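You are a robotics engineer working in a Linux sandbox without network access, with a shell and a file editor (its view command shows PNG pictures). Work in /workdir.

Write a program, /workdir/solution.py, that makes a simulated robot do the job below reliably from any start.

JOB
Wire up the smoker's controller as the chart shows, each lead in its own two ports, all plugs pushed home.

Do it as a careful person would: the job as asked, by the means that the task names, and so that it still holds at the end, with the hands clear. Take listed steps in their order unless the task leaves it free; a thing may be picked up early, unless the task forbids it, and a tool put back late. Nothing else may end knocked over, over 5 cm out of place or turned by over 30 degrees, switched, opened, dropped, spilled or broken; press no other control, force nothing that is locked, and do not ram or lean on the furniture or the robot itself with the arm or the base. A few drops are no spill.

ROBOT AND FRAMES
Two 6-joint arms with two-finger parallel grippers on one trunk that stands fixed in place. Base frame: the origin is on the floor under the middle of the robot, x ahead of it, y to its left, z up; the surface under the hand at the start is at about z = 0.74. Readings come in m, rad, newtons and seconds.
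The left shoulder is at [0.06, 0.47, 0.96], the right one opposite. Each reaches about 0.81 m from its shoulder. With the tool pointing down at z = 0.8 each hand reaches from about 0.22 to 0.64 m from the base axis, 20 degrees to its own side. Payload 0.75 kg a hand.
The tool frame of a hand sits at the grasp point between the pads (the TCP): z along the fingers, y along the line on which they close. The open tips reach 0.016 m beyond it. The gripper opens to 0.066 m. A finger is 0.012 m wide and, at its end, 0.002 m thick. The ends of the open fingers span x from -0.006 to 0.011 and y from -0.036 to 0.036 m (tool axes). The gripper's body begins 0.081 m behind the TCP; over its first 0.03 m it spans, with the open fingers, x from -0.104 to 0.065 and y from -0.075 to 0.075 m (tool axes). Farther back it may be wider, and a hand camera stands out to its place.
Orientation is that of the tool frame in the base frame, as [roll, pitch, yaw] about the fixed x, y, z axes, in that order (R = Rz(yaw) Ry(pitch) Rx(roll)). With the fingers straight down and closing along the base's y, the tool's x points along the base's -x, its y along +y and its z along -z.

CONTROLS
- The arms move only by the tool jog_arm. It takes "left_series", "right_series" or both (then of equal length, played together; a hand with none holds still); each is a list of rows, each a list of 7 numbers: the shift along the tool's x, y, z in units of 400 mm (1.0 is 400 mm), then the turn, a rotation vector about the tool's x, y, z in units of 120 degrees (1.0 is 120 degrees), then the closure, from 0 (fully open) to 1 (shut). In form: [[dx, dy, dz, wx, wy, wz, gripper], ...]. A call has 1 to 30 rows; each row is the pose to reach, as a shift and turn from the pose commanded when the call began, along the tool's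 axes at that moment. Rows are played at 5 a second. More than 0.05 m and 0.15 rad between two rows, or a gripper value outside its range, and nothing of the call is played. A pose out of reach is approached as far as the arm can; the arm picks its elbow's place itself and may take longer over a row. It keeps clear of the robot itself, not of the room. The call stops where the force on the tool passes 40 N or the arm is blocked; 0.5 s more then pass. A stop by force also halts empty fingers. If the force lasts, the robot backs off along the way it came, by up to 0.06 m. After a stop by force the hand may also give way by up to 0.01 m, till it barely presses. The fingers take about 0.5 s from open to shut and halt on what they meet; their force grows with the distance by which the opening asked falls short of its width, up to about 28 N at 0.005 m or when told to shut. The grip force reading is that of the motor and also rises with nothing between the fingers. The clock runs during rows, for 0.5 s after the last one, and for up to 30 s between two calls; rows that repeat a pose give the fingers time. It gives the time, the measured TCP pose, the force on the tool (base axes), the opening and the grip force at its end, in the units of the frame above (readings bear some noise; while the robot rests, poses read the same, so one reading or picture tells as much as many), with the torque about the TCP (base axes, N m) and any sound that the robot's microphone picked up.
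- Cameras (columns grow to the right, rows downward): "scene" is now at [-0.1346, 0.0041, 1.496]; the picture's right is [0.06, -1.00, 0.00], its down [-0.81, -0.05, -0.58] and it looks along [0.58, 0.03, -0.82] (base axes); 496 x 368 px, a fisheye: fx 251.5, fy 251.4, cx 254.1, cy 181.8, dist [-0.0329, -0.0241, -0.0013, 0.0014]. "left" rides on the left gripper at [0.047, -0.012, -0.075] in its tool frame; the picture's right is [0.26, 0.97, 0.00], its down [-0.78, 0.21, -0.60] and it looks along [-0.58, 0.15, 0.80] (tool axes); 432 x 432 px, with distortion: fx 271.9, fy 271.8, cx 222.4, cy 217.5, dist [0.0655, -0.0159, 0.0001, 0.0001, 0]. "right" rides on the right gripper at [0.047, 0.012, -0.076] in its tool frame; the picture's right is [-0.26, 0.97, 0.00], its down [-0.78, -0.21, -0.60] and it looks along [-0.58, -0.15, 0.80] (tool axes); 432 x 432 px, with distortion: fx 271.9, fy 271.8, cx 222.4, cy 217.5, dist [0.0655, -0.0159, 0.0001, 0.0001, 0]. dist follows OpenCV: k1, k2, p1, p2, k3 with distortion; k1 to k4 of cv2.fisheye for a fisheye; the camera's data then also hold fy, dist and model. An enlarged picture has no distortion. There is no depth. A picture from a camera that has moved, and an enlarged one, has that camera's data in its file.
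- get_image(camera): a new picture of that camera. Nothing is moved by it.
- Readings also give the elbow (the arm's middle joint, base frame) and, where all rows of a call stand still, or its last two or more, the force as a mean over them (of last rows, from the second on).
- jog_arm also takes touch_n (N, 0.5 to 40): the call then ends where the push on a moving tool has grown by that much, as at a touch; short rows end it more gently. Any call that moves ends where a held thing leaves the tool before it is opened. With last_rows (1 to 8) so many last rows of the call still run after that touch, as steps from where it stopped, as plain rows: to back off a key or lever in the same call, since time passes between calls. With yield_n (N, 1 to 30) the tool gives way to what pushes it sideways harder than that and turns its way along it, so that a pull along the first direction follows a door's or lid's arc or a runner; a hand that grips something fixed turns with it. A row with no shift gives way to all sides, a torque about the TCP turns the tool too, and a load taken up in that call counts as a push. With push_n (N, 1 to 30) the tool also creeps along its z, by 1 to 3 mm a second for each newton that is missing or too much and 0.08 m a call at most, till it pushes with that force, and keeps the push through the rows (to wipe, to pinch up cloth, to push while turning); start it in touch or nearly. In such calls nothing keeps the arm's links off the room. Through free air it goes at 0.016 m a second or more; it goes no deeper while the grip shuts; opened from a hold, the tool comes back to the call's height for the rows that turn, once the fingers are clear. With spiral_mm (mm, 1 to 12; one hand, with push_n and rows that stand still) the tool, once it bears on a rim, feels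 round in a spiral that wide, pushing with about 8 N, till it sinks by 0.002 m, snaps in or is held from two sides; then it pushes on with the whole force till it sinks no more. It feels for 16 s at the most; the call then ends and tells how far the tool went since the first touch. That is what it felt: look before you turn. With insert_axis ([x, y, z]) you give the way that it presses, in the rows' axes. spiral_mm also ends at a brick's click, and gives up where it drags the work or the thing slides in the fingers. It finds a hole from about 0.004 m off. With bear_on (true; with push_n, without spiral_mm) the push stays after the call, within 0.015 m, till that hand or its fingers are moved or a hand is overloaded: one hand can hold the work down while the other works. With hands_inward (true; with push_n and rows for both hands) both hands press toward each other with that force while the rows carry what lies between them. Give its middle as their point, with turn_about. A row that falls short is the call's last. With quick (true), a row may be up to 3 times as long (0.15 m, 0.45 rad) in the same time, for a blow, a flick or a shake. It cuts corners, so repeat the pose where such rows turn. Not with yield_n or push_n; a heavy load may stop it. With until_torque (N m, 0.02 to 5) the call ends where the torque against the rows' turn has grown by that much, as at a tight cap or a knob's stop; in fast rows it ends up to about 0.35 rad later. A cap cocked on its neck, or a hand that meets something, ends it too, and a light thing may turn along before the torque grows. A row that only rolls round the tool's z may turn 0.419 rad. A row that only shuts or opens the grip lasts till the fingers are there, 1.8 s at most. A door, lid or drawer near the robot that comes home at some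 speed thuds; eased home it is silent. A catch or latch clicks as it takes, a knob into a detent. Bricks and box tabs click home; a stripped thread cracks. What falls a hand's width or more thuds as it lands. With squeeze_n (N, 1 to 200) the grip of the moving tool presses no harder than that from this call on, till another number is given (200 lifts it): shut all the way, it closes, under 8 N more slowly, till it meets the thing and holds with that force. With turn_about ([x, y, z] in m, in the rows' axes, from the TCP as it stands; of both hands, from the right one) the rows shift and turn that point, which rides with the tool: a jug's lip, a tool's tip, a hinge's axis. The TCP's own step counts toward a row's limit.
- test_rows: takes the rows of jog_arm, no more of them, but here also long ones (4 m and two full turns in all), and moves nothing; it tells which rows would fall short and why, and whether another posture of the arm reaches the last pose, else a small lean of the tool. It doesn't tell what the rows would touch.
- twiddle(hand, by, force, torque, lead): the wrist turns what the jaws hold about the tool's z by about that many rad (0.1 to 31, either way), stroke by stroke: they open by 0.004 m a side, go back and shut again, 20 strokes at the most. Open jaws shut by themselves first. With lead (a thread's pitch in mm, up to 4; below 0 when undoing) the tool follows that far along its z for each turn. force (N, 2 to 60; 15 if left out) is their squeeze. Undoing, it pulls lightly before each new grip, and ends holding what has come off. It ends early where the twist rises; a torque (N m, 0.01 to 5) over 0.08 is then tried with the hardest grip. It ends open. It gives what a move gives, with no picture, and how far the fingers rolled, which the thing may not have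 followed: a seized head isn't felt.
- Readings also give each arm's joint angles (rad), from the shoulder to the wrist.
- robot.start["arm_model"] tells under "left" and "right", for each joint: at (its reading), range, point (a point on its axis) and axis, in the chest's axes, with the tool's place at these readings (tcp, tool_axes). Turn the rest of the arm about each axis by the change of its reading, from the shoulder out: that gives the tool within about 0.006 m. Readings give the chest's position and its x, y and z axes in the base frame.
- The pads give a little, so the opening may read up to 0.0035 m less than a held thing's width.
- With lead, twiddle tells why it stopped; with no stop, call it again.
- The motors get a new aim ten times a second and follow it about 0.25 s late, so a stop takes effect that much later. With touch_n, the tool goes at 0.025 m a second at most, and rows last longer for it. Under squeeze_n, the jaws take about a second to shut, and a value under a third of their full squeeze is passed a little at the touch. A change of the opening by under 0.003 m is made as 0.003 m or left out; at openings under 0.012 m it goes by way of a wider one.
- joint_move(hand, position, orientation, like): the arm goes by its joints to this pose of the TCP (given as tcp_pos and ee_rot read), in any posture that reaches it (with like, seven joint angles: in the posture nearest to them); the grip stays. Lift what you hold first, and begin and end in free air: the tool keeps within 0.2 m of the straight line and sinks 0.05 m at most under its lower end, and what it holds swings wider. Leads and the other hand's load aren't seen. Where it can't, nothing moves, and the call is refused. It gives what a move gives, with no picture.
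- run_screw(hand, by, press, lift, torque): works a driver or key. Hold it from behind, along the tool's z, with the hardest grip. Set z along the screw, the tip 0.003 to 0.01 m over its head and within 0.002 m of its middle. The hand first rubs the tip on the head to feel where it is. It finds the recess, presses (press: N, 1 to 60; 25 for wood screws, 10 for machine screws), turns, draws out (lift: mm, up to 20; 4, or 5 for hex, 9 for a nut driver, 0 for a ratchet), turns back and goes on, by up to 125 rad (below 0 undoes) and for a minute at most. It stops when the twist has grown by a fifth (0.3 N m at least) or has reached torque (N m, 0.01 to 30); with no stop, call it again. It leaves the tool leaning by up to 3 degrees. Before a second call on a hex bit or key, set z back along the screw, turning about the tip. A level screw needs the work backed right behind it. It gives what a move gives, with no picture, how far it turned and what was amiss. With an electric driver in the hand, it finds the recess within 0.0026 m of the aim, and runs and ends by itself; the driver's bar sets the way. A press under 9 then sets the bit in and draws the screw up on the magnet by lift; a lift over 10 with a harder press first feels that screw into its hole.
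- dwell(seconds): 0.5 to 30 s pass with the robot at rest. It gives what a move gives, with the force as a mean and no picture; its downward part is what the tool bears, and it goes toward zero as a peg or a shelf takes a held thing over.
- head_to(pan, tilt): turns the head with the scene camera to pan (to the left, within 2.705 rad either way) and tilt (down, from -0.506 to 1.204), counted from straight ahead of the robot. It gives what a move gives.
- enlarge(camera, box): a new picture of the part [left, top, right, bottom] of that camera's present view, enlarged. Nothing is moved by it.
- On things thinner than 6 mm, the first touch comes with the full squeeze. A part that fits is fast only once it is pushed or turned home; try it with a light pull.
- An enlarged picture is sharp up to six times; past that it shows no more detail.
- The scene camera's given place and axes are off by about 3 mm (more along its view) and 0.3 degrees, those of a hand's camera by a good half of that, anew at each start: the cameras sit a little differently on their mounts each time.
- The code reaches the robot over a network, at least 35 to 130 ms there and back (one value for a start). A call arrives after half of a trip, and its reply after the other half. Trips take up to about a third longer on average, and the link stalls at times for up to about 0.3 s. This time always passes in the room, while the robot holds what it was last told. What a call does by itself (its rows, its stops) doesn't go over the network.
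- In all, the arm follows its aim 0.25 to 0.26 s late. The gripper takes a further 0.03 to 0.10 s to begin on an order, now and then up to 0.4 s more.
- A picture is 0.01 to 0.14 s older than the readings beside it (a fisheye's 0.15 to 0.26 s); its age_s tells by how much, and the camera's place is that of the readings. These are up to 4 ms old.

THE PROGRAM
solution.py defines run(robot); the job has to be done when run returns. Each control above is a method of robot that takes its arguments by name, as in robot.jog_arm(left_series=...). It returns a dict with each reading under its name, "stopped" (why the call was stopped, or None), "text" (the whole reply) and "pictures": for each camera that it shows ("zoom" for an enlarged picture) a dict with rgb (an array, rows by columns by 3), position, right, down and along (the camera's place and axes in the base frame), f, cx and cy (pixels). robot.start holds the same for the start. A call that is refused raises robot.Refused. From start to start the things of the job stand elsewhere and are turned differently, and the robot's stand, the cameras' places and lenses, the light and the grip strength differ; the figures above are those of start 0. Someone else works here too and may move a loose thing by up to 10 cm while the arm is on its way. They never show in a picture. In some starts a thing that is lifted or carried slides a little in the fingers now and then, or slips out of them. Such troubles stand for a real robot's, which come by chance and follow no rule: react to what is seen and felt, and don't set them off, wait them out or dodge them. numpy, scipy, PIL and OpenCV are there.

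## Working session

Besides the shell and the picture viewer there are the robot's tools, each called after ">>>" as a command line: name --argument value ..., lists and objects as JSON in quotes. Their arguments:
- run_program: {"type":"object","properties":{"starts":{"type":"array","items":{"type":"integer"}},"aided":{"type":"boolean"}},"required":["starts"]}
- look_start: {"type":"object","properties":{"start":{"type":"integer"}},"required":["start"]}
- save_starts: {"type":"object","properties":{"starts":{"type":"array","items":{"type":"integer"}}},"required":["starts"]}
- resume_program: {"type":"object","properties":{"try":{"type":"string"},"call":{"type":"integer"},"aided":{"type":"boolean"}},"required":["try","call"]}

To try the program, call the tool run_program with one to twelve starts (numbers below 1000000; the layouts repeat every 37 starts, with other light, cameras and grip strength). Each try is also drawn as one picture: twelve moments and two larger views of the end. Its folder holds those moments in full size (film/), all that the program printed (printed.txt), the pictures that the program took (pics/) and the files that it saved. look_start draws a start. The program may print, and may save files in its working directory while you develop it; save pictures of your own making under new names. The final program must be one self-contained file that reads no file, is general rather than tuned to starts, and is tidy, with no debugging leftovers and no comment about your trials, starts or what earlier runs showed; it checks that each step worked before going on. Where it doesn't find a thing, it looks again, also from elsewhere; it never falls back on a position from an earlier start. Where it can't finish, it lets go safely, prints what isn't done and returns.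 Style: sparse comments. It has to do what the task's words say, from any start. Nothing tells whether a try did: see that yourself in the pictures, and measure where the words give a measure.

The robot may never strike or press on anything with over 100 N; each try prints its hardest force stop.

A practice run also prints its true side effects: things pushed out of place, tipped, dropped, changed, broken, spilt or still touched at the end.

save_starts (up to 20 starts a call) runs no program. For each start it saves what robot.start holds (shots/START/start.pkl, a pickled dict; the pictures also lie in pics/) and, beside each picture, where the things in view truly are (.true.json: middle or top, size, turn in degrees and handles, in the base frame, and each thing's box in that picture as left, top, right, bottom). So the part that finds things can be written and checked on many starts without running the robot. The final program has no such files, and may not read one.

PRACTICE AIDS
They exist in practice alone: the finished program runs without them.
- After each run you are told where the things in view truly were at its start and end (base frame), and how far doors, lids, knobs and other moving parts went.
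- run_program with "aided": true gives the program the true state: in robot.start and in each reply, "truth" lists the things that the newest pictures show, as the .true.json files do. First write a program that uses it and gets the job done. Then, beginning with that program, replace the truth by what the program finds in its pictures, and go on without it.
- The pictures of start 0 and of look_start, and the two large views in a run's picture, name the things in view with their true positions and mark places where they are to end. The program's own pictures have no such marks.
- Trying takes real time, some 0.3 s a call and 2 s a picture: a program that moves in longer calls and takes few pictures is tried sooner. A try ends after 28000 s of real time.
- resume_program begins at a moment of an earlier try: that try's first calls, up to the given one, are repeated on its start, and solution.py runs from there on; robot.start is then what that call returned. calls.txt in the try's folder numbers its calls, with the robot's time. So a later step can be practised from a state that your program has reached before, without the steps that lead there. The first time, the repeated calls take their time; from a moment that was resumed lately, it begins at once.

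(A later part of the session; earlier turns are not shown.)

```bash
cd /workdir; cat src/07_arm.py src/05_plugs.py
```

```text
# Driving the soft arms

BAND = np.array([0.003, 0.02, 0.007, 0.002, 0.003, 0.002])  # rad of command that friction takes up
STIFFNESS = np.array([200.0, 170, 300, 50, 95, 20])
FIX_DOUBT = np.r_[[0.05] * 6, 0.006, 0.006, 0.002, 0.002, 0.002, 0.003, [0.004] * 3]
SPAN = 0.066


class Arm:
    """Joint vectors are as the motors read them; poses are true ones, through the learned fix."""

    def __init__(self, robot, hand):
        self.robot, self.hand = robot, hand
        self.fix, self.sightings = np.zeros(15), []  # joint offsets, base shift, camera mount
        self.read(robot.start)
        self.order, self.centre = fk(hand, self.q), np.zeros(6)
        self.closure, self.heard, self.upset = 0.0, '', False
        self.lens = View(robot.start['pictures'][hand])
        self.white = white_point(self.lens.rgb)
        self.mount = inv(fk(hand, self.q)) @ self.lens.given

    def sharpen(self, q, T):
        weight = np.repeat([1e4, 1e3], 3)
        J = jacobian(self.hand, q) * weight[:, None]
        return q + np.linalg.solve(J.T @ J + np.eye(6) * 400 ** 2, J.T @ (twist(fk(self.hand, q), T) * weight))

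    def read(self, reply):
        get = {key: reply.get(f'{self.hand}_{key}') for key in ('joint angles', 'ee_rot', 'tcp_pos', 'gripper_width', 'force')}
        T = pose(Rotation.from_euler('xyz', get['ee_rot']).as_matrix(), get['tcp_pos'])
        self.q = self.sharpen(np.delete(np.array(get['joint angles'], float), 2), T)
        self.width, self.borne = get['gripper_width'], get['force'][2]
        self.reply = reply  # dev

    def tool(self, q, fix=None):
        fix = self.fix if fix is None else fix
        return shifted(fk(self.hand, q + fix[:6]), fix[6:9])

    def camera(self, q, fix=None):
        return self.tool(q, fix) @ self.mount @ nudge((self.fix if fix is None else fix)[9:])

    @property
    def T(self):
        return self.tool(self.q)

    def solve(self, T, margin=0.04):
        found = ik(self.hand, shifted(T, -self.fix[6:9]))
        if found:
            q = wrap(found[0] - self.fix[:6])
            if (q > Q_LOW + margin).all() and (q < Q_HIGH - margin).all() and q[4] > 2 * margin:
                return q
        return None

    def reach(self, T):
        q = self.solve(T, 0.01)
        if q is None:
            raise Trouble(f'the {self.hand} arm does not reach there')
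        return q

    def look(self, pts=None, pad=0):
        """A picture from this hand, enlarged round the given points."""
        if pts is None:
            view = View(self.robot.get_image(camera=self.hand)['pictures'][self.hand])
        else:
            self.lens.T = self.camera(self.q)
            view = View(self.robot.enlarge(camera=self.hand, box=self.lens.box(pts, pad))['pictures']['zoom'])
        view.q = self.sharpen(self.q, view.given @ inv(self.mount))
        view.T, view.white = self.camera(view.q), self.white
        free = np.ones(view.rgb.shape[:2], np.uint8)
        for corners in finger_corners(self.width):
            uv = np.clip(view.project(apply(self.tool(view.q), corners)), -9999, 9999)
            cv2.fillConvexPoly(free, cv2.convexHull(np.int32(uv)), 0)
        view.free = cv2.erode(free, np.ones((7, 7), np.uint8))
        return view

    def learn(self, view, covariance):
        wobble = np.diag(np.repeat([0.0006, 0.002], 3) ** 2)
        self.sightings.append((view.q, view.T, np.linalg.cholesky(np.linalg.inv(covariance + wobble)).T))

        def misfit(fix):
            errors = [(inv(T) @ self.camera(q, fix), W) for q, T, W in self.sightings]
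            return np.r_[np.ravel([W @ np.r_[D[:3, 3], rotv(D[:3, :3])] for D, W in errors]), fix / FIX_DOUBT]

        sol = least_squares(misfit, self.fix, x_scale=FIX_DOUBT, loss='soft_l1', f_scale=2, max_nfev=12)
        self.fix = sol.x

    def ordered(self):
        found = ik(self.hand, self.order)
        return min(found, key=lambda q: np.abs(q - self.q).sum()) if found else self.q + self.centre

    def play(self, aims, step=0.04, hold=0):
        """Send joint aims as rows."""
        rows, last = [], self.ordered()
        for aim in aims:
            poses = [fk(self.hand, last + (aim - last) * t) for t in np.linspace(0, 1, 7)]
            rates = np.array([twist(a, b) for a, b in zip(poses, poses[1:])]) * 6
            n = int(max(norm(rates[:, :3], axis=1).max() / step, norm(rates[:, 3:], axis=1).max() / 0.135,
                        np.abs(aim - last).max() / 0.25)) + 1
            rows += [fk(self.hand, last + (aim - last) * k / n) for k in range(1, n + 1)]
            last = aim
        rows += [rows[-1] if rows else self.order] * hold
        self.heard = ''
        for i in range(0, len(rows), 30):
            steps = [inv(self.order) @ T for T in rows[i:i + 30]]
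            series = [[*map(float, np.r_[D[:3, 3] / 0.4, rotv(D[:3, :3]) / rad(120), self.closure])] for D in steps]
            try:
                reply = self.robot.jog_arm(**{self.hand + '_series': series})
            except self.robot.Refused as refusal:
                raise self.halted(f'refused to move: {refusal}')
            self.read(reply)
            self.heard += str(reply.get('heard') or '')
            self.upset |= 'pop' in self.heard or bool(reply['stopped'])
            self.order = rows[i:i + 30][-1]
            if reply['stopped'] or 'out of reach' in reply['text']:
                raise self.halted(reply['stopped'] or 'fell short of a pose')

    def halted(self, why):
        self.order, self.centre = fk(self.hand, self.q), np.zeros(6)
        return Trouble(f'the {self.hand} arm {why}')

    def follow(self, path, step=0.04, free=True, hold=0):
        """Go along joint waypoints, leading each joint by its friction."""
        last, aims = self.q, []
        lead = np.clip((self.ordered() - self.q - self.centre) / BAND, -1, 1)
        for q in path:
            moving = np.abs(q - last) > 0.0006
            lead = np.where(moving, np.sign(q - last), lead)
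            if not aims and len(path) > 1:
                aims.append(last + self.centre + BAND * lead)
            aims.append(q + self.centre + BAND * lead)
            before, last = last, q
        self.play(aims, step, hold)
        if free:
            slack = self.ordered() - self.q
            slid = (self.q - before) * lead > 0.002
            self.centre += 0.7 * slid * (slack - BAND * lead - self.centre)
            self.centre = np.clip(self.centre, slack - BAND, slack + BAND)

    def straight(self, goal, step=0.02):
        start = self.T
        e = twist(start, goal)
        n = int(max(norm(e[:3]) / step, norm(e[3:]) / 0.12)) + 1
        path = [self.reach(pose(rotm(e[3:] * k / n) @ start[:3, :3], start[:3, 3] + e[:3] * k / n)) for k in range(1, n + 1)]
        if n > 1 and np.abs(np.diff(path, axis=0)).max() > 1:
            raise Trouble(f'the {self.hand} wrist would have to swing round')
        return path

    def aimed(self, q, point, place):
        """The joints that bring a point of the tool to a place, the wrist staying as it is."""
        q = q.copy()
        for _ in range(3):
            at = apply(self.tool(q), point)
            J = np.array([apply(self.tool(q + d), point) - at for d in np.eye(6)[:3] * 1e-4]).T / 1e-4
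            q[:3] += np.linalg.solve(J.T @ J + np.eye(3) * 0.001, J.T @ (place - at))
            q[2] = np.clip(q[2], 0.6, 2.9)
        return q

    def sweep(self, start, point, route, goal):
        """Waypoints that take a point of the tool along a route of (place, share of the wrist's turn)."""
        path = [start]
        stations = [(apply(self.tool(start), point), 0), *route, (apply(self.tool(goal), point), 1)]
        for (a, s), (b, t) in zip(stations, stations[1:]):
            n = int(max(norm(b - a) / 0.028, (t - s) * np.abs(goal - start)[3:].sum() / 0.15)) + 1
            for k in np.arange(1, n + 1) / n:
                wrist = start[3:] + (goal - start)[3:] * (s + (t - s) * k)
                path.append(self.aimed(np.r_[path[-1][:3], wrist], point, a + (b - a) * k))
        return path[1:-1] + [goal]

    def slide(self, way):
        """Waypoints that shift the tool, turning it only where its reach leaves no choice."""
        try:
            return self.straight(shifted(self.T, way))
        except Trouble:
            return self.sweep(self.q, np.zeros(3), [], self.aimed(self.q, np.zeros(3), self.T[:3, 3] + way))

    def line(self, goal, step=0.02, free=True):
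        self.follow(self.straight(goal, step), step * 1.3, free)

    def settle(self, goal, tolerance=0.001, tries=3):
        for _ in range(tries):
            if norm(twist(self.T, goal)[:3]) > tolerance:
                self.line(goal)

    def press(self, goal, point, force):
        """Aim beyond a pose by as much as gives this force at a point of the tool."""
        lever = self.T[:3, :3] @ point
        give = jacobian(self.hand, self.q).T @ np.r_[force, np.cross(lever, force)] / STIFFNESS
        self.play([self.reach(goal) + self.centre + give + BAND * np.clip(give / 0.002, -1, 1)], 0.01, 2)

    def relax(self):
        self.play([self.q + self.centre], 0.02, 1)

    def fingers(self, width, rows=3):
        self.closure = float(np.clip(1 - width / SPAN, 0, 1))
        self.play([], hold=rows)


# Plugs

RADIUS, BODY, RELIEF = 0.0075, 0.028, 0.01
LYING, CABLE = TABLE + RADIUS, TABLE + 0.003
COLOURS = {'red': (-1, 12, 0.35), 'orange': (22, 8, 0.5), 'yellow': (50, 9, 0.42),
           'green': (130, 35, 0.22), 'blue': (221, 16, 0.35), 'purple': (266, 24, 0.25)}


def white_point(rgb):
    px = rgb.reshape(-1, 3).astype(np.float32)
    px = px[(px.min(1) > 30) & (px.max(1) < 245)]
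    return np.median(px / px.mean(1, keepdims=True), 0)


def colour_map(rgb, colour):
    hue, width, least = COLOURS[colour]
    h, s, v = cv2.split(cv2.cvtColor(blur(rgb, 0.7) / 255, cv2.COLOR_RGB2HSV))
    off = np.abs((h - hue + 180) % 360 - 180)
    return np.clip((width - off) / 3 + 0.5, 0, 1) * np.clip((s - least) / 0.12 + 0.5, 0, 1) * np.clip(s * v / 0.025 - 0.7, 0, 1)


class Plug:
    def __init__(self, colour, centre, axis, fit=0.0):
        self.colour, self.centre, self.axis, self.fit = colour, np.array(centre, float), unit(axis), fit

    @property
    def face(self):
        return self.centre + self.axis * BODY / 2

    def moved(self, T):
        return Plug(self.colour, apply(T, self.centre), T[:3, :3] @ self.axis, self.fit)

    def rims(self):
        u, v = across(self.axis)
        a = np.linspace(0, 2 * np.pi, 36, endpoint=False)[:, None]
        ring = np.cos(a) * u + np.sin(a) * v
        return np.vstack([self.face - self.axis * s + ring * (0.99 * RADIUS - r)
                          for s, r in ((0, 0), (BODY - 0.001, 0), (BODY, 0.001))])


def resting(plug, pin):
    """How far a plug is from lying on the table, flat or propped on its pin."""
    sine, cosine = plug.axis[2], norm(plug.axis[:2])
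    height = max(RADIUS * cosine + BODY / 2 * (np.hypot(sine, 0.03) - 0.03), 0.002 * cosine - (BODY / 2 + pin) * sine)
    off = np.array([(plug.centre[2] - TABLE - height) / 0.001, sine / 0.1])
    return np.sign(off) * np.sqrt(np.log1p(off ** 2))


def plug_patterns():
    """What a lying plug looks like from above at 1 mm a cell, for every turn."""
    cells = grid(-0.03, 0.03, -0.03, 0.03, 0.001, 0)
    out = []
    for turn in rad(np.arange(0, 360, 6)):
        ahead, aside = np.moveaxis(cells @ rz(turn), 2, 0)[:2]
        s, t = np.abs(ahead), np.abs(aside)
        body = (s < 0.0135) & (t > 0.003) & (t < 0.007)
        tail = (ahead < -0.016) & (s < 0.027) & (t < 0.0025)
        flanks = (s < 0.0135) & (t > 0.0085) & (t < 0.0125)
        nose = (ahead > 0.016) & (s < 0.025) & (t < 0.006)
        shoulders = (ahead < -0.017) & (s < 0.027) & (t > 0.0055) & (t < 0.009)
        parts = ((body, 0.85), (tail, 0.15), (flanks, -0.5), (nose, -0.25), (shoulders, -0.1))
        out.append((turn, np.float32(sum(w * m / m.sum() for m, w in parts))))
    return out


PATTERNS = plug_patterns()


def lead_mask(img, colour):
    mask = colour_map(img, colour)
    strength = blur(np.ptp(img, axis=2), 0.7) * (mask > 0.3)
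    return mask * np.clip((strength / (ndimage.maximum_filter(strength, 9) + 1e-3) - 0.35) / 0.2, 0, 1)


def spot_plugs(mask, cells, colour):
    """Plugs in a colour mask of a level plane sampled at 1 mm, the clearest first."""
    mask = np.pad(blur(mask, 0.8), 38)
    thick, found = blur(mask, 4.5), []
    for r, c in np.argwhere((thick == ndimage.maximum_filter(thick, 9)) & (thick > 0.5)):
        crop = mask[max(r - 38, 0):r + 39, max(c - 38, 0):c + 39]
        if crop.shape != (77, 77):
            continue
        scores = [cv2.matchTemplate(crop, pattern, cv2.TM_CCORR) for _, pattern in PATTERNS]
        k = int(np.argmax([s.max() for s in scores]))
        dr, dc = np.unravel_index(scores[k].argmax(), scores[k].shape)
        centre = cells[0, 0] - np.array([r + dr - 46, c + dc - 46, 0]) * 0.001
        found.append(Plug(colour, centre, heading(PATTERNS[k][0]), scores[k].max()))
    kept = []
    for p in sorted(found, key=lambda p: -p.fit):
        if p.fit > 0.56 and all(norm(p.centre - k.centre) > 0.015 for k in kept):
            kept.append(p)
    return kept


def crossings_under(masks, colour):
    """How many times other leads break this one's mask by lying over it."""
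    others = ndimage.binary_dilation(np.max([m for c, m in masks.items() if c != colour], 0) > 0.4, iterations=3)
    labels, _ = ndimage.label(masks[colour] > 0.35, np.ones((3, 3)))
    parts = [k for k in np.unique(labels[others]) if k and np.sum(labels == k) > 30]
    return max(len(parts) - 1, 0)


def outline(uv):
    order = cv2.convexHull(np.float32(uv), returnPoints=False).ravel()
    edges = np.roll(uv[order], -1, 0) - uv[order]
    order, edges = order[norm(edges, axis=1) > 1e-3], edges[norm(edges, axis=1) > 1e-3]
    normals = edges[:, ::-1] * [1, -1] / norm(edges, axis=1, keepdims=True)
    return order, edges, normals * np.sign(np.sum(normals * (uv[order] - uv.mean(0))))


def beyond(uv, pts):
    """How far pixels lie outside the convex outline of others."""
    order, _, normals = outline(uv)
    return (pts @ normals.T - (normals * uv[order]).sum(1)).max(1)


def plug_edges(view, plug, mask, rivals, img, reach):
    """The body's edges near its outline, but for those against other leads, which may lie in front of it."""
    rims = plug.rims()
    uv = view.project(rims)
    order, edges, normals = outline(uv)
    run = np.r_[0, np.cumsum(norm(edges, axis=1))]
    at = np.linspace(0, run[-1], 160, endpoint=False)
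    k = np.searchsorted(run, at, 'right') - 1
    t = ((at - run[k]) / (run[k + 1] - run[k]))[:, None]
    pts, normals = uv[order[k]] + edges[k] * t, normals[k]
    scale = view.f / norm(plug.centre - view.eye)
    stride = max(0.5, scale * 0.00005)
    steps = np.arange(-1, 1.001, 1 / (round(max(reach * scale, 2) / stride) + 5))
    steps = steps / (steps[1] - steps[0]) * stride
    lines = np.float32(pts[:, None] + normals[:, None] * steps[:, None])
    inner, outer, colours = (cv2.remap(a, lines, None, cv2.INTER_LINEAR) for a in (mask, rivals, img))
    change = norm(colours[:, 7:-3] - colours[:, 3:-7], axis=2)
    score = np.sqrt(change) * np.clip(2 * (inner[:, :-10] - inner[:, 10:]), 0, 1)
    j = np.clip(score.argmax(1), 1, score.shape[1] - 2)
    a, b, c = (score[np.arange(len(j)), j + d] for d in (-1, 0, 1))
    offset = steps[5 + j] + stride * np.clip(0.5 * (a - c) / np.minimum(a - 2 * b + c, -1e-9), -1, 1)
    tail = plug.centre - plug.axis * BODY / 2
    u, v = across(plug.axis)
    neck = view.project(np.array([tail - plug.axis * s + 0.0048 * (np.cos(a) * u + np.sin(a) * v)
                                  for s in (-0.002, RELIEF) for a in np.arange(0, 6.2, 0.52)]))
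    ok = (b > 2.5) & view.inside(lines).all(1) & (beyond(neck, pts) > 0) & (outer[np.arange(len(j)), j + 10] < 0.5)
    return (pts + normals * offset[:, None])[ok]


def fit_plug(view, plug, prior, reaches=(0.004, 0.002, 0.0008, 0.0005), among_leads=True):
    """Lay the body's outline on the picture; the result's fit is the share of it that is seen."""
    view.masks = view.masks or {colour: colour_map(view.rgb / view.white, colour) for colour in COLOURS}
    mask, img = view.masks[plug.colour], blur(view.rgb, 0.7)
    rivals = np.max([other for colour, other in view.masks.items() if colour != plug.colour], 0) * among_leads
    u, v = across(plug.axis)
    scale = view.f / norm(plug.centre - view.eye)

    def placed(x):
        return Plug(plug.colour, plug.centre + x[:3], plug.axis + u * x[3] + v * x[4])

    x = np.zeros(5)
    for reach in reaches:
        edge = plug_edges(view, placed(x), mask, rivals, img, reach)
        if len(edge) < 30:
            return Plug(plug.colour, plug.centre, plug.axis, 0.0)
        sigma = 0.3 + scale * (0.0001 + 0.1 * reach)

        def misfit(x):
            off = beyond(view.project(placed(x).rims()), edge) / sigma
            return np.r_[np.sign(off) * np.sqrt(np.log1p(off ** 2)) * 0.5, prior(placed(x))]

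        x = least_squares(misfit, x, x_scale=[0.001] * 3 + [0.03] * 2, max_nfev=15).x
    result = placed(x)
    view.dbg = edge
    result.fit = np.sum(np.abs(beyond(view.project(result.rims()), edge)) < 0.6 + scale * 0.0003) / 160
    return result
```

```bash
cd /workdir; cat src/08_plan.py
```

```text
# Keeping clear of things

PINCH = np.array([0.002, 0.0, 0.0105])  # where the plug's axis passes between the pads, in tool axes
CART = np.array([[-1, -1, 0], [0.185, 1, 0.84]])
ARCHES = np.array([[[-0.04, -0.33, 0], [0.1, 0.33, 0.92]], [[-0.2, -0.45, 0], [0.1, 0.45, 0.82]]])
FOLDED = np.array([0, -0.2, 1.8, 0, 0, 0])
FIXED = np.array([[[x0, y0, 0], [x1, y1, top]] for x0, x1, y0, y1, top in BOXES + [
    UNIT, BASE, (0.045, 0.11, 0.125, 0.345, 0.83), (0.045, 0.11, -0.345, -0.125, 0.83),
    (0.052, 0.095, -0.095, -0.05, 0.825), (0.14, 1, -0.5, 0.5, 1.1)]])


def block_points(x0, x1, y0, y1, z0, z1):
    ticks = [np.linspace(a, b, int((b - a) / 0.014) + 2) for a, b in ((x0, x1), (y0, y1), (z0, z1))]
    pts = np.stack(np.meshgrid(*ticks), -1).reshape(-1, 3)
    return pts[((pts == pts.min(0)) | (pts == pts.max(0))).any(1)]


def finger_points(width):
    tips, roots = finger_corners(width).reshape(2, 2, 4, 3).transpose(1, 0, 2, 3)
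    tips, roots = (np.concatenate([a, (a[:, :2] + a[:, 2:]) / 2], 1) for a in (tips, roots))
    return np.concatenate([(tips + (roots - tips) * t).reshape(-1, 3) for t in np.linspace(0, 1.3, 13) ** 1.3 / 1.4])


def palm_points(hand):
    y = -0.012 * SIDE[hand]
    return np.vstack([block_points(-0.025, 0.025, -0.075, 0.075, -0.11, -0.081),
                      block_points(0.034, 0.062, y - 0.016, y + 0.016, -0.11, -0.076),
                      block_points(-0.087, -0.05, -0.022, 0.022, -0.11, -0.081),
                      block_points(-0.104, -0.09, -0.022, 0.022, -0.12, -0.1),
                      block_points(-0.03, 0.03, -0.032, 0.032, -0.22, -0.12)])


PALM = {hand: palm_points(hand) for hand in SIDE}


def gap(pts, blocks):
    blocks = np.reshape(blocks, (-1, 1, 2, 3))
    out = np.maximum(blocks[:, :, 0] - pts, pts - blocks[:, :, 1])
    return (norm(np.maximum(out, 0), axis=2) + np.minimum(out.max(2), 0)).min()


def gap_to_rod(pts, a, b):
    t = np.clip((pts - a) @ (b - a) / ((b - a) @ (b - a)), 0, 1)
    return norm(pts - a - t[:, None] * (b - a), axis=1).min()


def ramp(value, fine, bad):
    return max(0.0, (value - fine) / (bad - fine)) ** 2


def stations(path):
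    return [path[0]] + [a + (b - a) * t for a, b in zip(path, path[1:])
                        for t in np.linspace(0, 1, int(np.abs(b - a).max() / 0.08) + 2)[1:]]


def leaning(azimuth, tilt, camera_up):
    """A tool that points down and, by the tilt, toward the azimuth."""
    z = heading(azimuth) * np.sin(tilt) - UP * np.cos(tilt)
    x = heading(azimuth) * np.cos(tilt) + UP * np.sin(tilt)
    return frame(z, x if camera_up else -x, np.zeros(3))


def placed(T, point, at):
    """The same turn of the tool, with one of its points at a given place."""
    return pose(T[:3, :3], at - T[:3, :3] @ point)


def grip_pose(plug, tilt, yaw=0.0, flip=1, roll=0.0):
    """The fingers lean over the cable and point toward the pin; flipped, the other way round; rolled, from one side."""
    axis = flip * rz(yaw) @ plug.axis
    down = rotm(axis * roll) @ unit(axis * axis[2] - UP)
    pinch = PINCH + UP * abs(roll) * (0.007 + 0.018 * abs(tilt))  # the lower finger has to stay above the table
    return placed(frame(axis * np.sin(tilt) + down * np.cos(tilt), axis, np.zeros(3)), pinch, plug.centre - plug.axis * 0.002)


def lifted(T, height):
    """A pose higher up, in the plane between the fingers."""
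    return shifted(T, height * unit(UP - T[:3, 1] * T[2, 1]))


def rake_pose(tip, way, turn):
    """Shut fingers with their tip on the table, leaning the way they are to be drawn."""
    T = frame(-UP - way * 0.36, rz(turn) @ way, np.zeros(3))
    return placed(T, [0.002, 0, 0.016], [*tip[:2], TABLE + 0.0012])


def gripped(colour, tilt, flip=1):
    axis = flip * np.array([np.cos(tilt), 0, np.sin(tilt)])
    return Plug(colour, PINCH + axis * 0.002, axis)


def upright(held, azimuth, face):
    """The tool pose that stands the held plug, pin down, with its face at a given place."""
    R = frame(-UP, heading(azimuth), np.zeros(3)) @ inv(frame(held.axis, UP, np.zeros(3)))
    return placed(R, held.face, face)


def dangling(held, azimuth, swing, toward, lean, at):
    """The tool pose that holds a plug aloft, leaning from upright so that its lead hangs to one side."""
    turn = pose(rotm(np.cross(UP, toward) * lean) @ rz(swing), np.zeros(3))
    return placed(turn @ upright(held, azimuth, np.zeros(3)), held.centre, at)


class Room:
    def __init__(self, board):
        self.board, self.seated = board, {}

    def clearance(self, hand, T, width):
        """The gaps of the hand's body and of its fingers to the fixed things and seated plugs."""
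        gaps = []
        for pts in (apply(T, PALM[hand]), apply(T, finger_points(width))):
            local = self.board.local(pts)
            plugs = [gap_to_rod(local, PORTS[i], PORTS[i] + UP * (BODY - 0.003)) - RADIUS for i in self.seated]
            gaps.append(min(gap(local, FIXED), gap(pts, CART), *plugs))
        return min(gaps[0], apply(T, PALM[hand])[:, 2].min() - TABLE), gaps[1]

    def margins(self, arm, q, width):
        T = arm.tool(q)
        return np.array([min(self.clearance(arm.hand, T, width)), T[2, 3] - TABLE - 0.016])

    def passable(self, arm, path, width, least):
        ends = np.minimum(self.margins(arm, path[0], width), self.margins(arm, path[-1], width))
        least = np.minimum(least, ends - 0.2 * np.abs(ends) - 0.0003)
        return all((self.margins(arm, q, width) >= least).all() for q in stations(path)[1:])

    def exposure(self, arm, path):
        """How far the hand goes within or close by the space where plugged leads arch."""
        poses = [arm.tool(q) for q in stations(path)]
        hand = np.vstack([PALM[arm.hand], finger_points(arm.width)])[::3]
        near = [sum(min(ramp(gap(self.board.local(apply(T, hand)), block), 0.06, 0), 1) for block in ARCHES) for T in poses]
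        return np.convolve(near, [0.5, 0.5], 'valid') @ norm(np.diff([T[:3, 3] for T in poses], axis=0), axis=1)

    def travel(self, arm, goal, least=0.02):
        """Move by the joints, folding the arm on the way as far as keeps it off things and leads."""
        def folded(q, share):
            return q + (FOLDED - q) * (FOLDED != 0) * share

        def cost(path):
            return np.abs(np.diff(path, axis=0)).max(1).sum() + (30 * self.exposure(arm, path) if self.seated else 0)

        paths = [[arm.q, folded(arm.q, a), folded(goal, b), goal] for a, b in product((0, 0.3, 0.6, 1), repeat=2)]
        for path in sorted(paths, key=cost):
            if self.passable(arm, path, arm.width, least):
                return arm.follow([q for before, q in zip(path, path[1:]) if (q != before).any()])
        raise Trouble(f'the {arm.hand} arm finds no free way')


# Choosing what to do next

TILTS = rad([40, 32, 24])
YAWS = rad([0, 15, -15, 30, -30, 45, -45])
ROLLS = rad([0, 15, -15])
AZIMUTHS = rad(np.arange(-60, 61, 10))
LAYS = np.pi + rad(np.arange(-70, 71, 10))
SWINGS, LEANS = rad([0, 20, -20, 40, -40]), rad([30, 20, 45])
SPRING = 0.213  # how far from its port a lead lets its free plug lie
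ALOFT = TABLE + 0.32  # held this high, a lead's other plug just leaves the table
RELEASE, RAKE = 0.024, 0.07
SPECK = 15  # fewer points than this are not taken for a piece of cable
NEVER = 50.0

Grip = namedtuple('Grip', 'cost arm plug tilt yaw flip opening roll', defaults=[0.0])
Move = namedtuple('Move', 'cost grip port azimuth lay')


def cheapest(options):
    return min((option for option in options if option and option.cost < NEVER), key=lambda option: option.cost, default=None)


def price(option):
    return option.cost if option else NEVER


def side_leans(tilt):
    return ROLLS if abs(tilt) < rad(22) else ROLLS[:1]


def strain(arm, T):
    q = arm.solve(T, 0.07)
    if q is None or q[2] < 0.6:
        return NEVER
    return ramp(q[2], 1.0, 0.65) + ramp(q[4], 0.42, 0.22) + ramp(np.minimum(q - Q_LOW, Q_HIGH - q).min(), 0.3, 0.1)


def trailing(arm, held, T):
    """The joints that hold a plug aloft, back from a pose on the table, and the share of the full way back they reach."""
    plug = held.moved(T)
    for run, lean in product((1, 0.9, 0.8, 0.7, 0.6), rad([0, 30, 60])):
        turn = pose(rotm(np.cross(UP, plug.axis) * lean), np.zeros(3))
        q = arm.solve(placed(turn @ T, held.centre, plug.centre - plug.axis * 0.26 * run + UP * 0.345))
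        if q is not None and q[2] > 0.6 and np.abs(q - arm.solve(T)).max() < 1.6:
            return q, run
    return None, 0


class Planner:
    """Weighs the ways to take a plug and to seat it, for the room as it is now."""

    def __init__(self, job):
        self.job, self.room, self.arms, self.ports = job, job.room, list(job.arms.values()), job.board.ports
        self.known = {}

    def crowding(self, arm, T, width, spare=0.0):
        body, fingers = self.room.clearance(arm.hand, T, width)
        if body - spare < 0.004 or fingers < 0.0002:
            return NEVER
        return ramp(body - spare, 0.02, 0.008) + ramp(fingers, 0.006, 0.002)

    def clutter(self, plug, yaw, opening, reach):
        """How much the other leads lie in the way of the fingertips."""
        pts = np.vstack([pts for colour, pts in self.job.strands.items() if colour != plug.colour] + [np.ones(3) * 9])
        ahead, aside = ((pts - plug.centre) @ rz(bearing(plug.axis) + yaw))[:, :2].T
        off = np.hypot(np.maximum(np.abs(ahead + 0.003) - 0.009, 0), np.maximum(np.abs(aside) - opening / 2 - 0.003, 0))
        return ramp(off.min(), reach, 0)

    def peril(self, colour, origin, way, reach):
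        """The cost of laying a lead out where its free plug, which may kick, could knock another off the table."""
        if ('brink', colour) not in self.known:
            loose = [pts for other, pts in self.job.strands.items() if other != colour and len(self.job.open_ports(other)) == 2]
            pts = np.vstack(loose + [np.ones((SPECK, 3)) * 9])
            self.known['brink', colour] = pts, np.clip((0.115 - self.job.brink(pts)) / 0.04, 0, 1)
        pts, weight = self.known['brink', colour]
        ahead, aside = ((pts - origin) @ rz(way))[:, :2].T
        astray = np.clip((rad(45) - np.abs(np.arctan2(aside, ahead))) / rad(25), 0, 1)
        return 12 * np.sort(weight * astray * np.clip((reach - np.hypot(ahead, aside)) / 0.05, 0, 1))[-SPECK]

    def grip(self, arm, plug, tilt, flip=1, foreseen=False, spare=0.004, rolls=ROLLS[:1]):
        best = Grip(NEVER, arm, plug, tilt, 0.0, flip, 0.0)
        for roll, yaw in product(rolls, YAWS[:5] if foreseen else YAWS):
            T = grip_pose(plug, tilt, yaw, flip, roll)
            base = (yaw / rad(24)) ** 2 + 6 * abs(roll) + self.job.setbacks(arm, plug, tilt, yaw)
            if base < best.cost:
                base += strain(arm, T) + strain(arm, lifted(T, 0.08))
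            if base < best.cost and np.abs(arm.solve(T) - arm.solve(lifted(T, 0.08))).max() > 1:
                continue
            for room, risk in ((0.0095, 0), (0.004, 0.6))[bool(roll):1 if foreseen else 2]:
                opening = 2 * (RADIUS / np.cos(yaw) + 0.005 * abs(np.tan(yaw)) + room)
                if base + risk < best.cost:
                    clutter = 2 * self.clutter(plug, yaw, opening, 0.03) if foreseen else 3 * self.clutter(plug, yaw, opening, 0.007)
                    cost = base + risk + clutter + self.crowding(arm, T, opening, spare)
                    best = min(best, Grip(cost, arm, plug, tilt, yaw, flip, opening, roll), key=price)
        return best

    def stance(self, arm, held, port, azimuth):
        T = upright(held, azimuth, self.ports[port])
        cost = strain(arm, T) + strain(arm, shifted(T, [-0.03, 0, 0.05])) + 0.5 * azimuth ** 2
        return cost + self.crowding(arm, T, RELEASE) if cost < NEVER else NEVER

    def stances(self, arm, tilt, port):
        key = arm.hand, tilt, port
            costs = np.array([self.stance(arm, gripped(None, tilt), port, azimuth) for azimuth in AZIMUTHS])
            isolated = np.convolve(costs < NEVER, [1, 0, 1], 'same') == 0
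            self.known[key] = costs + 3 * isolated + ramp(tilt, rad(40), rad(24)) + self.job.refusals(arm, tilt, port)

    def second(self, plug, port, foreseen=False):
        """The best way to bring the free plug of a lead that has one end in."""
        moves = []
        for arm, tilt in product(self.arms, TILTS):
            costs = self.stances(arm, tilt, port)
            if costs.min() < price(cheapest(moves)):
                grip = self.grip(arm, plug, tilt, 1, foreseen)
                moves.append(Move(grip.cost + costs.min(), grip, port, AZIMUTHS[costs.argmin()], None))
        return cheapest(moves)

    def laid_out(self, colour, port, lay, reach=SPRING):
        return Plug(colour, (self.ports[port] + heading(lay) * reach) * [1, 1, 0] + UP * LYING, heading(lay))

    def outlook(self, colour, port, other):
        """The cost of the second end, for each direction in which the free plug may be laid."""
        if (colour, port) not in self.known:
            costs = [min(price(self.second(self.laid_out(colour, port, lay), other, True)), 14) for lay in LAYS]
            costs = np.convolve(np.pad(costs, 1, constant_values=14), [0.25, 0.5, 0.25], 'valid')
            self.known[colour, port] = costs + [ramp(abs(lay - np.pi), rad(40), rad(60)) for lay in LAYS]
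        return self.known[colour, port]

    def can_lay(self, arm, tilt, port, azimuth, lay):
        key = arm.hand, tilt, port, azimuth, lay
            at = (self.ports[port] + heading(lay) * 0.175) * [1, 1, 0] + UP * ALOFT
            poses = (dangling(gripped(None, tilt), azimuth, swing, heading(lay), lean, at) for swing, lean in product(SWINGS, LEANS))
            self.known[key] = any(arm.solve(T) is not None for T in poses)

    def first(self, grip):
        """The best port for this grip, and the way to lay the lead's other end."""
        colour, moves = grip.plug.colour, []
        apart = np.abs(wrap(LAYS[None, :] - AZIMUTHS[:, None] - np.pi))
        draped = np.where(apart < rad(25), NEVER, np.clip((rad(60) - apart) / rad(22), 0, None) ** 2)
        for port, other in (self.job.wiring[colour], self.job.wiring[colour][::-1]):
            stances = self.stances(grip.arm, grip.tilt, port)
            if grip.cost + stances.min() < NEVER:
                perils = [self.peril(colour, self.ports[port], lay, 0.34) for lay in LAYS]
                costs = stances[:, None] + draped + self.outlook(colour, port, other) + perils
                for i, j in zip(*np.unravel_index(np.argsort(costs, axis=None), costs.shape)):
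                    if costs[i, j] >= NEVER or self.can_lay(grip.arm, grip.tilt, port, AZIMUTHS[i], LAYS[j]):
                        moves.append(Move(grip.cost + costs[i, j], grip, port, AZIMUTHS[i], LAYS[j]))
                        break
        return cheapest(moves)

    def fresh(self, arm, colour):
        """The cost of a lead that lies well for this arm."""
        return price(cheapest(self.first(Grip(0, arm, gripped(colour, tilt), tilt, 0, 1, 0)) for tilt in TILTS))

    def good_places(self, colour):
        """Ways for a plug of this lead to lie, each with the cost of what is left to do from there."""
        if colour not in self.known:
            places, front, ports = [], self.ports[0, 0], self.job.open_ports(colour)
            if len(ports) == 1:
                port = sum(self.job.wiring[colour]) - ports[0]
                tried = [plug for plug in self.job.shifts if plug.colour == colour]
                for lay, cost in zip(LAYS, self.outlook(colour, port, ports[0])):
                    plug = self.laid_out(colour, port, lay, SPRING + 0.012 + 0.008 * min(len(tried), 2))
                    places.append((cost + sum(plug.axis @ other.axis > 0.96 for other in tried), plug))
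            for taker in self.arms if len(ports) == 2 else ():
                cost = self.fresh(taker, colour)
                for x, y, turn in product((0.1, 0.13, 0.16), np.arange(-0.3, 0.31, 0.05), rad([78, 90, 102, -78, -90, -102])):
                    plug = Plug(colour, [front - x, y, LYING], heading(turn))
                    tail = plug.centre - plug.axis * 0.33
                    if cost < NEVER and abs(tail[0] - front + 0.135) < 0.045 and abs(tail[1]) < 0.45:
                        risk = 3 * self.clutter(plug, 0, 0.034, 0.025) + self.peril(colour, plug.centre, turn + np.pi, 0.38)
                        places.append((cost + strain(taker, grip_pose(plug, TILTS[0])) + risk, plug))
            self.known[colour] = sorted(places, key=lambda place: place[0])
        return self.known[colour]

    def resting_place(self, arm, held, flip):
        """Where this arm should lay the held plug; gives the cost and the tool's pose."""
        best = NEVER, None
        for cost, plug in self.good_places(held.colour):
            T = placed(grip_pose(plug, np.arcsin(flip * held.axis[2]), 0, flip), held.centre, plug.centre)
            if cost < best[0]:
                cost += strain(arm, T) + strain(arm, shifted(T, UP * 0.05))
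            if cost < best[0] and len(self.job.open_ports(held.colour)) == 2:
                cost += ramp(trailing(arm, held, T)[1], 0.88, 0.78)
            if cost < best[0]:
                best = min(best, (cost + self.crowding(arm, T, 0.03, 0.004), T), key=lambda place: place[0])
        return best

    def shift(self, plug):
        """The best way to lay a plug anew, with whatever grip it allows."""
        moves = []
        for arm, tilt, flip in product(self.arms, rad([20, 0, 40, -20, -35]), (1, -1)):
            grip = self.grip(arm, plug, tilt, flip, rolls=side_leans(tilt))
            extra = 3 + ramp(tilt, 0, rad(-35)) + 0.3 * (flip < 0)
            if grip.cost + extra < price(cheapest(moves)):
                cost = self.resting_place(arm, gripped(plug.colour, tilt, flip), flip)[0]
                moves.append(Move(grip.cost + extra + cost, grip, None, None, None))
        return cheapest(moves)

    def next_step(self, plugs, ports):
        """The best move with one of these plugs of a lead, whose open ports are given."""
        if len(ports) == 1:
            moves = [self.second(plug, ports[0]) for plug in plugs]
        else:
            moves = [self.first(self.grip(arm, plug, tilt)) for arm, plug, tilt in product(self.arms, plugs, TILTS)]
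        if price(cheapest(moves)) > 3.3:
            moves += [self.shift(plug) for plug in plugs]
        return cheapest(moves)

    def rake(self):
        """The best way to draw a lead that offers no grip into the open, with shut fingers set behind its cable."""
        moves, middle = [], self.ports[0, 0] - 0.14
        for colour, pts in self.job.strands.items():
            for point in pts[::12] if self.job.open_ports(colour) and len(pts) > 4 * SPECK else ():
                way = heading(0) * np.sign(middle - point[0])
                tip = point - way * 0.012
                if not 0.06 < abs(middle - point[0]) < 0.14 or self.job.brink(tip) < 0.01 or norm(pts - tip, axis=1).min() < 0.008:
                    continue
                base = sum(10 + 3 * (norm(tip - other) < 0.03) for other in self.job.raked) + 3 * norm(point - pts.mean(0))
                for arm, turn in product(self.arms, rad([0, 90, 180, 270])):
                    T = rake_pose(tip, way, turn)
                    cost = base + sum(strain(arm, shifted(T, d)) for d in (0, way * RAKE, -T[:3, 2] * 0.08))
                    if cost < price(cheapest(moves)):
                        cost += self.crowding(arm, T, 0, 0.004) + min(self.crowding(arm, shifted(T, -way * 0.006), 0), 3)
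                        moves.append(Move(cost, Grip(cost, arm, Plug(colour, tip, way), 0.0, turn, 1, 0.0), None, None, None))
        return cheapest(moves)

    def retake(self, port, anew):
        """The best way to take a seated plug, to push it in again or to lay its lead anew."""
        colour, moves = self.room.seated.pop(port), []
        for arm, tilt in product(self.arms, TILTS):
            plug = Plug(colour, self.ports[port] + UP * BODY / 2, -UP)
            costs = self.stances(arm, tilt, port) + [self.job.setbacks(arm, plug, tilt, azimuth) for azimuth in AZIMUTHS]
            grip = Grip(costs.min(), arm, plug, tilt, AZIMUTHS[costs.argmin()], 1, RELEASE)
            moves.append(self.first(grip) if anew else Move(grip.cost, grip, port, grip.yaw, None))
        self.room.seated[port] = colour
        return cheapest(moves)
```

```bash
cd /workdir; cat dev/main.py dev/rec.py dev/sum.sh; ls runs | tail -30; ls dev
```

```text
import sys
RESUME = None
def run(robot):
    rec = Rec(robot); job = None
    try:
        if RESUME:
            rec.n0 = RESUME[1]
            job = restore(f'/workdir/runs/{RESUME[0]}/state_{RESUME[1]}.pkl', rec)
        else:
            job = Job(rec)
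            job.prepare()
        job.wire()
        print('DONE')
    except Trouble as t:
        print('GAVE UP', t); job.let_go(); job.report()
    finally:
        rec.save()
        print('\n' * 2100 * (sys.exc_info()[0] is None))

# ---- dev only: recording and replay
import pickle as _pk, os as _os
class Rec:
    n0 = 0
    def __init__(s, robot, replay=None, upto=0):
        s.robot, s.Refused, s.log, s.queue = robot, getattr(robot, 'Refused', KeyError), [], []
        if replay:
            old = _pk.load(open(replay, 'rb'))
            s.log.append(old[0]); s.start = s.unpack(old[0][2]); s.queue = old[1:1 + upto]
        else:
            s.start = robot.start; s.log.append(('start', {}, s.pack(robot.start)))
    def pack(s, r):
        r = dict(r); r['pictures'] = {k: dict(p, rgb=cv2.imencode('.png', p['rgb'])[1]) for k, p in r.get('pictures', {}).items()}; return r
    def unpack(s, r):
        r = dict(r); r['pictures'] = {k: dict(p, rgb=cv2.imdecode(p['rgb'], 1)) for k, p in r['pictures'].items()}; return r
    def __getattr__(s, name):
        def call(**k):
            if s.queue:
                e = s.queue.pop(0); assert e[0] == name, ('replay mismatch', len(s.log), e[0], name)
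                s.log.append(e); return s.unpack(e[2])
            if s.robot is None: raise SystemExit('end of replay')
            r = getattr(s.robot, name)(**k); s.log.append((name, k, s.pack(r))); return r
        return call
    @property
    def n(s): return len(s.log) - 1 + s.n0
    def save(s): _pk.dump(s.log, open('log.pkl', 'wb'))
def say(*a):
    print(*[np.array2string(np.asarray(x, float), precision=4 if np.abs(x).max() < 2 else 1, suppress_small=True, max_line_width=200).replace('  ', ' ') if isinstance(x, (np.ndarray, list, float, np.floating)) else x for x in a], flush=True)
_MINE = ('Job', 'Arm', 'Board', 'Room', 'View', 'Plug', 'Grip', 'Move')
class _Save(_pk.Pickler):
    def persistent_id(s, o):
        if isinstance(o, Rec): return 'ROBOT'
        if isinstance(o, type) and o.__name__ in _MINE: return o.__name__
def mark(job):
    if not isinstance(job.robot, Rec) or job.robot.robot is None: return
    n = max(i for i, e in enumerate(job.robot.log) if e[0] in ('jog_arm', 'dwell', 'head_to', 'start')) + job.robot.n0
    if n > globals().get('STOP', 10**6): raise Trouble('stop')
    sheets = job.board.sheets; job.board.sheets = {z: np.uint8(np.round(v)) for z, v in sheets.items()}
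    keep, job.mishaps = job.mishaps, None
    with open(f'state_{n}.pkl', 'wb') as f: _Save(f).dump(job)
    job.mishaps = keep
    job.board.sheets = sheets; print('MARK', n, 't', round(job.robot.log[n - job.robot.n0][2].get('time', 0)), flush=True)
def restore(path, robot):
    class _Load(_pk.Unpickler):
        def persistent_load(s, k): return robot if k == 'ROBOT' else globals()[k]
    job = _Load(open(path, 'rb')).load(); job.board.sheets = {z: np.float32(v) for z, v in job.board.sheets.items()}
    job.mishaps = (Trouble, robot.Refused, ValueError, cv2.error)
    for k, v in dict(raked=[], sought=[], sighted={}, seatings=[0] * 12, heights={}).items(): job.__dict__.setdefault(k, v)
    for a in job.arms.values(): a.__dict__.setdefault('upset', False)
    return job
#!/bin/bash
# short account of runs
for d in /workdir/runs/$1_start${2:-*}; do echo "== $(basename $d)"; python3 - $d <<'P'
import sys,re
out=''
for l in open(sys.argv[1]+'/printed.txt'):
    l=l.rstrip(); w=l.split()
    if not w: continue
    if w[0]=='MOVE':
        m=re.match(r'MOVE (\d+) (\w)\w+ (\w\w\w)\w* \[(.*?)\] port (\w+) \[(.*?)\] (\S+) ?(\w*)',l)
        xy=[float(x) for x in m[4].split()]; a=[round(float(x)) for x in m[6].split()]
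        out+=f'\n{m[1]} {m[2]} {m[3]} {xy[0]:.2f},{xy[1]:.2f} p{m[5]} {a} {"flip" if m[7]=="-1" else ""}{m[8]}'.replace(', ',' ')
    elif w[0]=='dab': out+='.'
    elif w[0]=='ring' and float(w[1])<0.55: out+='?'
    elif w[0]=='lay': out+=' L'+w[4]
    elif w[0]=='seated': out+=' '+w[1][0]+'%.1f'%float(l.split('[')[1].split(']')[0].split()[2])
    elif w[0] in('Trying','GAVE','DONE','Traceback') or 'Error' in w[0]: out+=' !'+l.replace('Trying again: the ','')[:70]
    elif w[0]=='inspect': last=l
print(out.strip())
P
done
032_start95
032_start96
032_start97
033_start96
034_start111
034_start112
034_start113
034_start114
034_start115
034_start116
034_start117
034_start118
034_start119
034_start120
034_start121
034_start122
035_start114
036_start114
037_start114
037_start121
037_start123
037_start124
037_start125
037_start126
037_start127
037_start128
037_start130
037_start131
037_start133
037_start134
adopt.py
arm.py
ba.py
base.py
build.sh
cal5.pkl
cal5b.pkl
calls.py
chk_shift.py
e1.py
e2.py
e3.py
e4.py
e5.py
e6.py
ed.py
ev.py
events.py
exp_shift.py
h_020_0.pkl
h_020_11.pkl
h_020_2.pkl
h_020_5.pkl
h_020_7.pkl
h_020_9.pkl
h_021_1.pkl
h_021_10.pkl
h_021_6.pkl
h_023_74.pkl
h_023_75.pkl
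h_023_76.pkl
h_023_77.pkl
h_023_78.pkl
h_023_79.pkl
h_023_80.pkl
h_023_81.pkl
h_023_82.pkl
h_023_83.pkl
h_023_84.pkl
h_023_85.pkl
harvest.py
hole.py
ih.py
insp.py
kin.py
layouts.pkl
load.py
main.py
main_rake.py
mock.py
mont.py
p2.py
pick.py
plot.py
ports.py
probe.py
pushes.py
rec.py
rows.py
show.py
stats2.py
stats3.py
stats4.py
stats5.py
su.py
sum.sh
t.py
t2.py
tl.py
trail.py
virt.py
virt2.py
vis.py
w2.py
w3.py
w4.py
w5.py
watch.py
wbuild.sh
why.py
wview.py
x1.py
x2.py
x3.py
x4.py
zones.py
```

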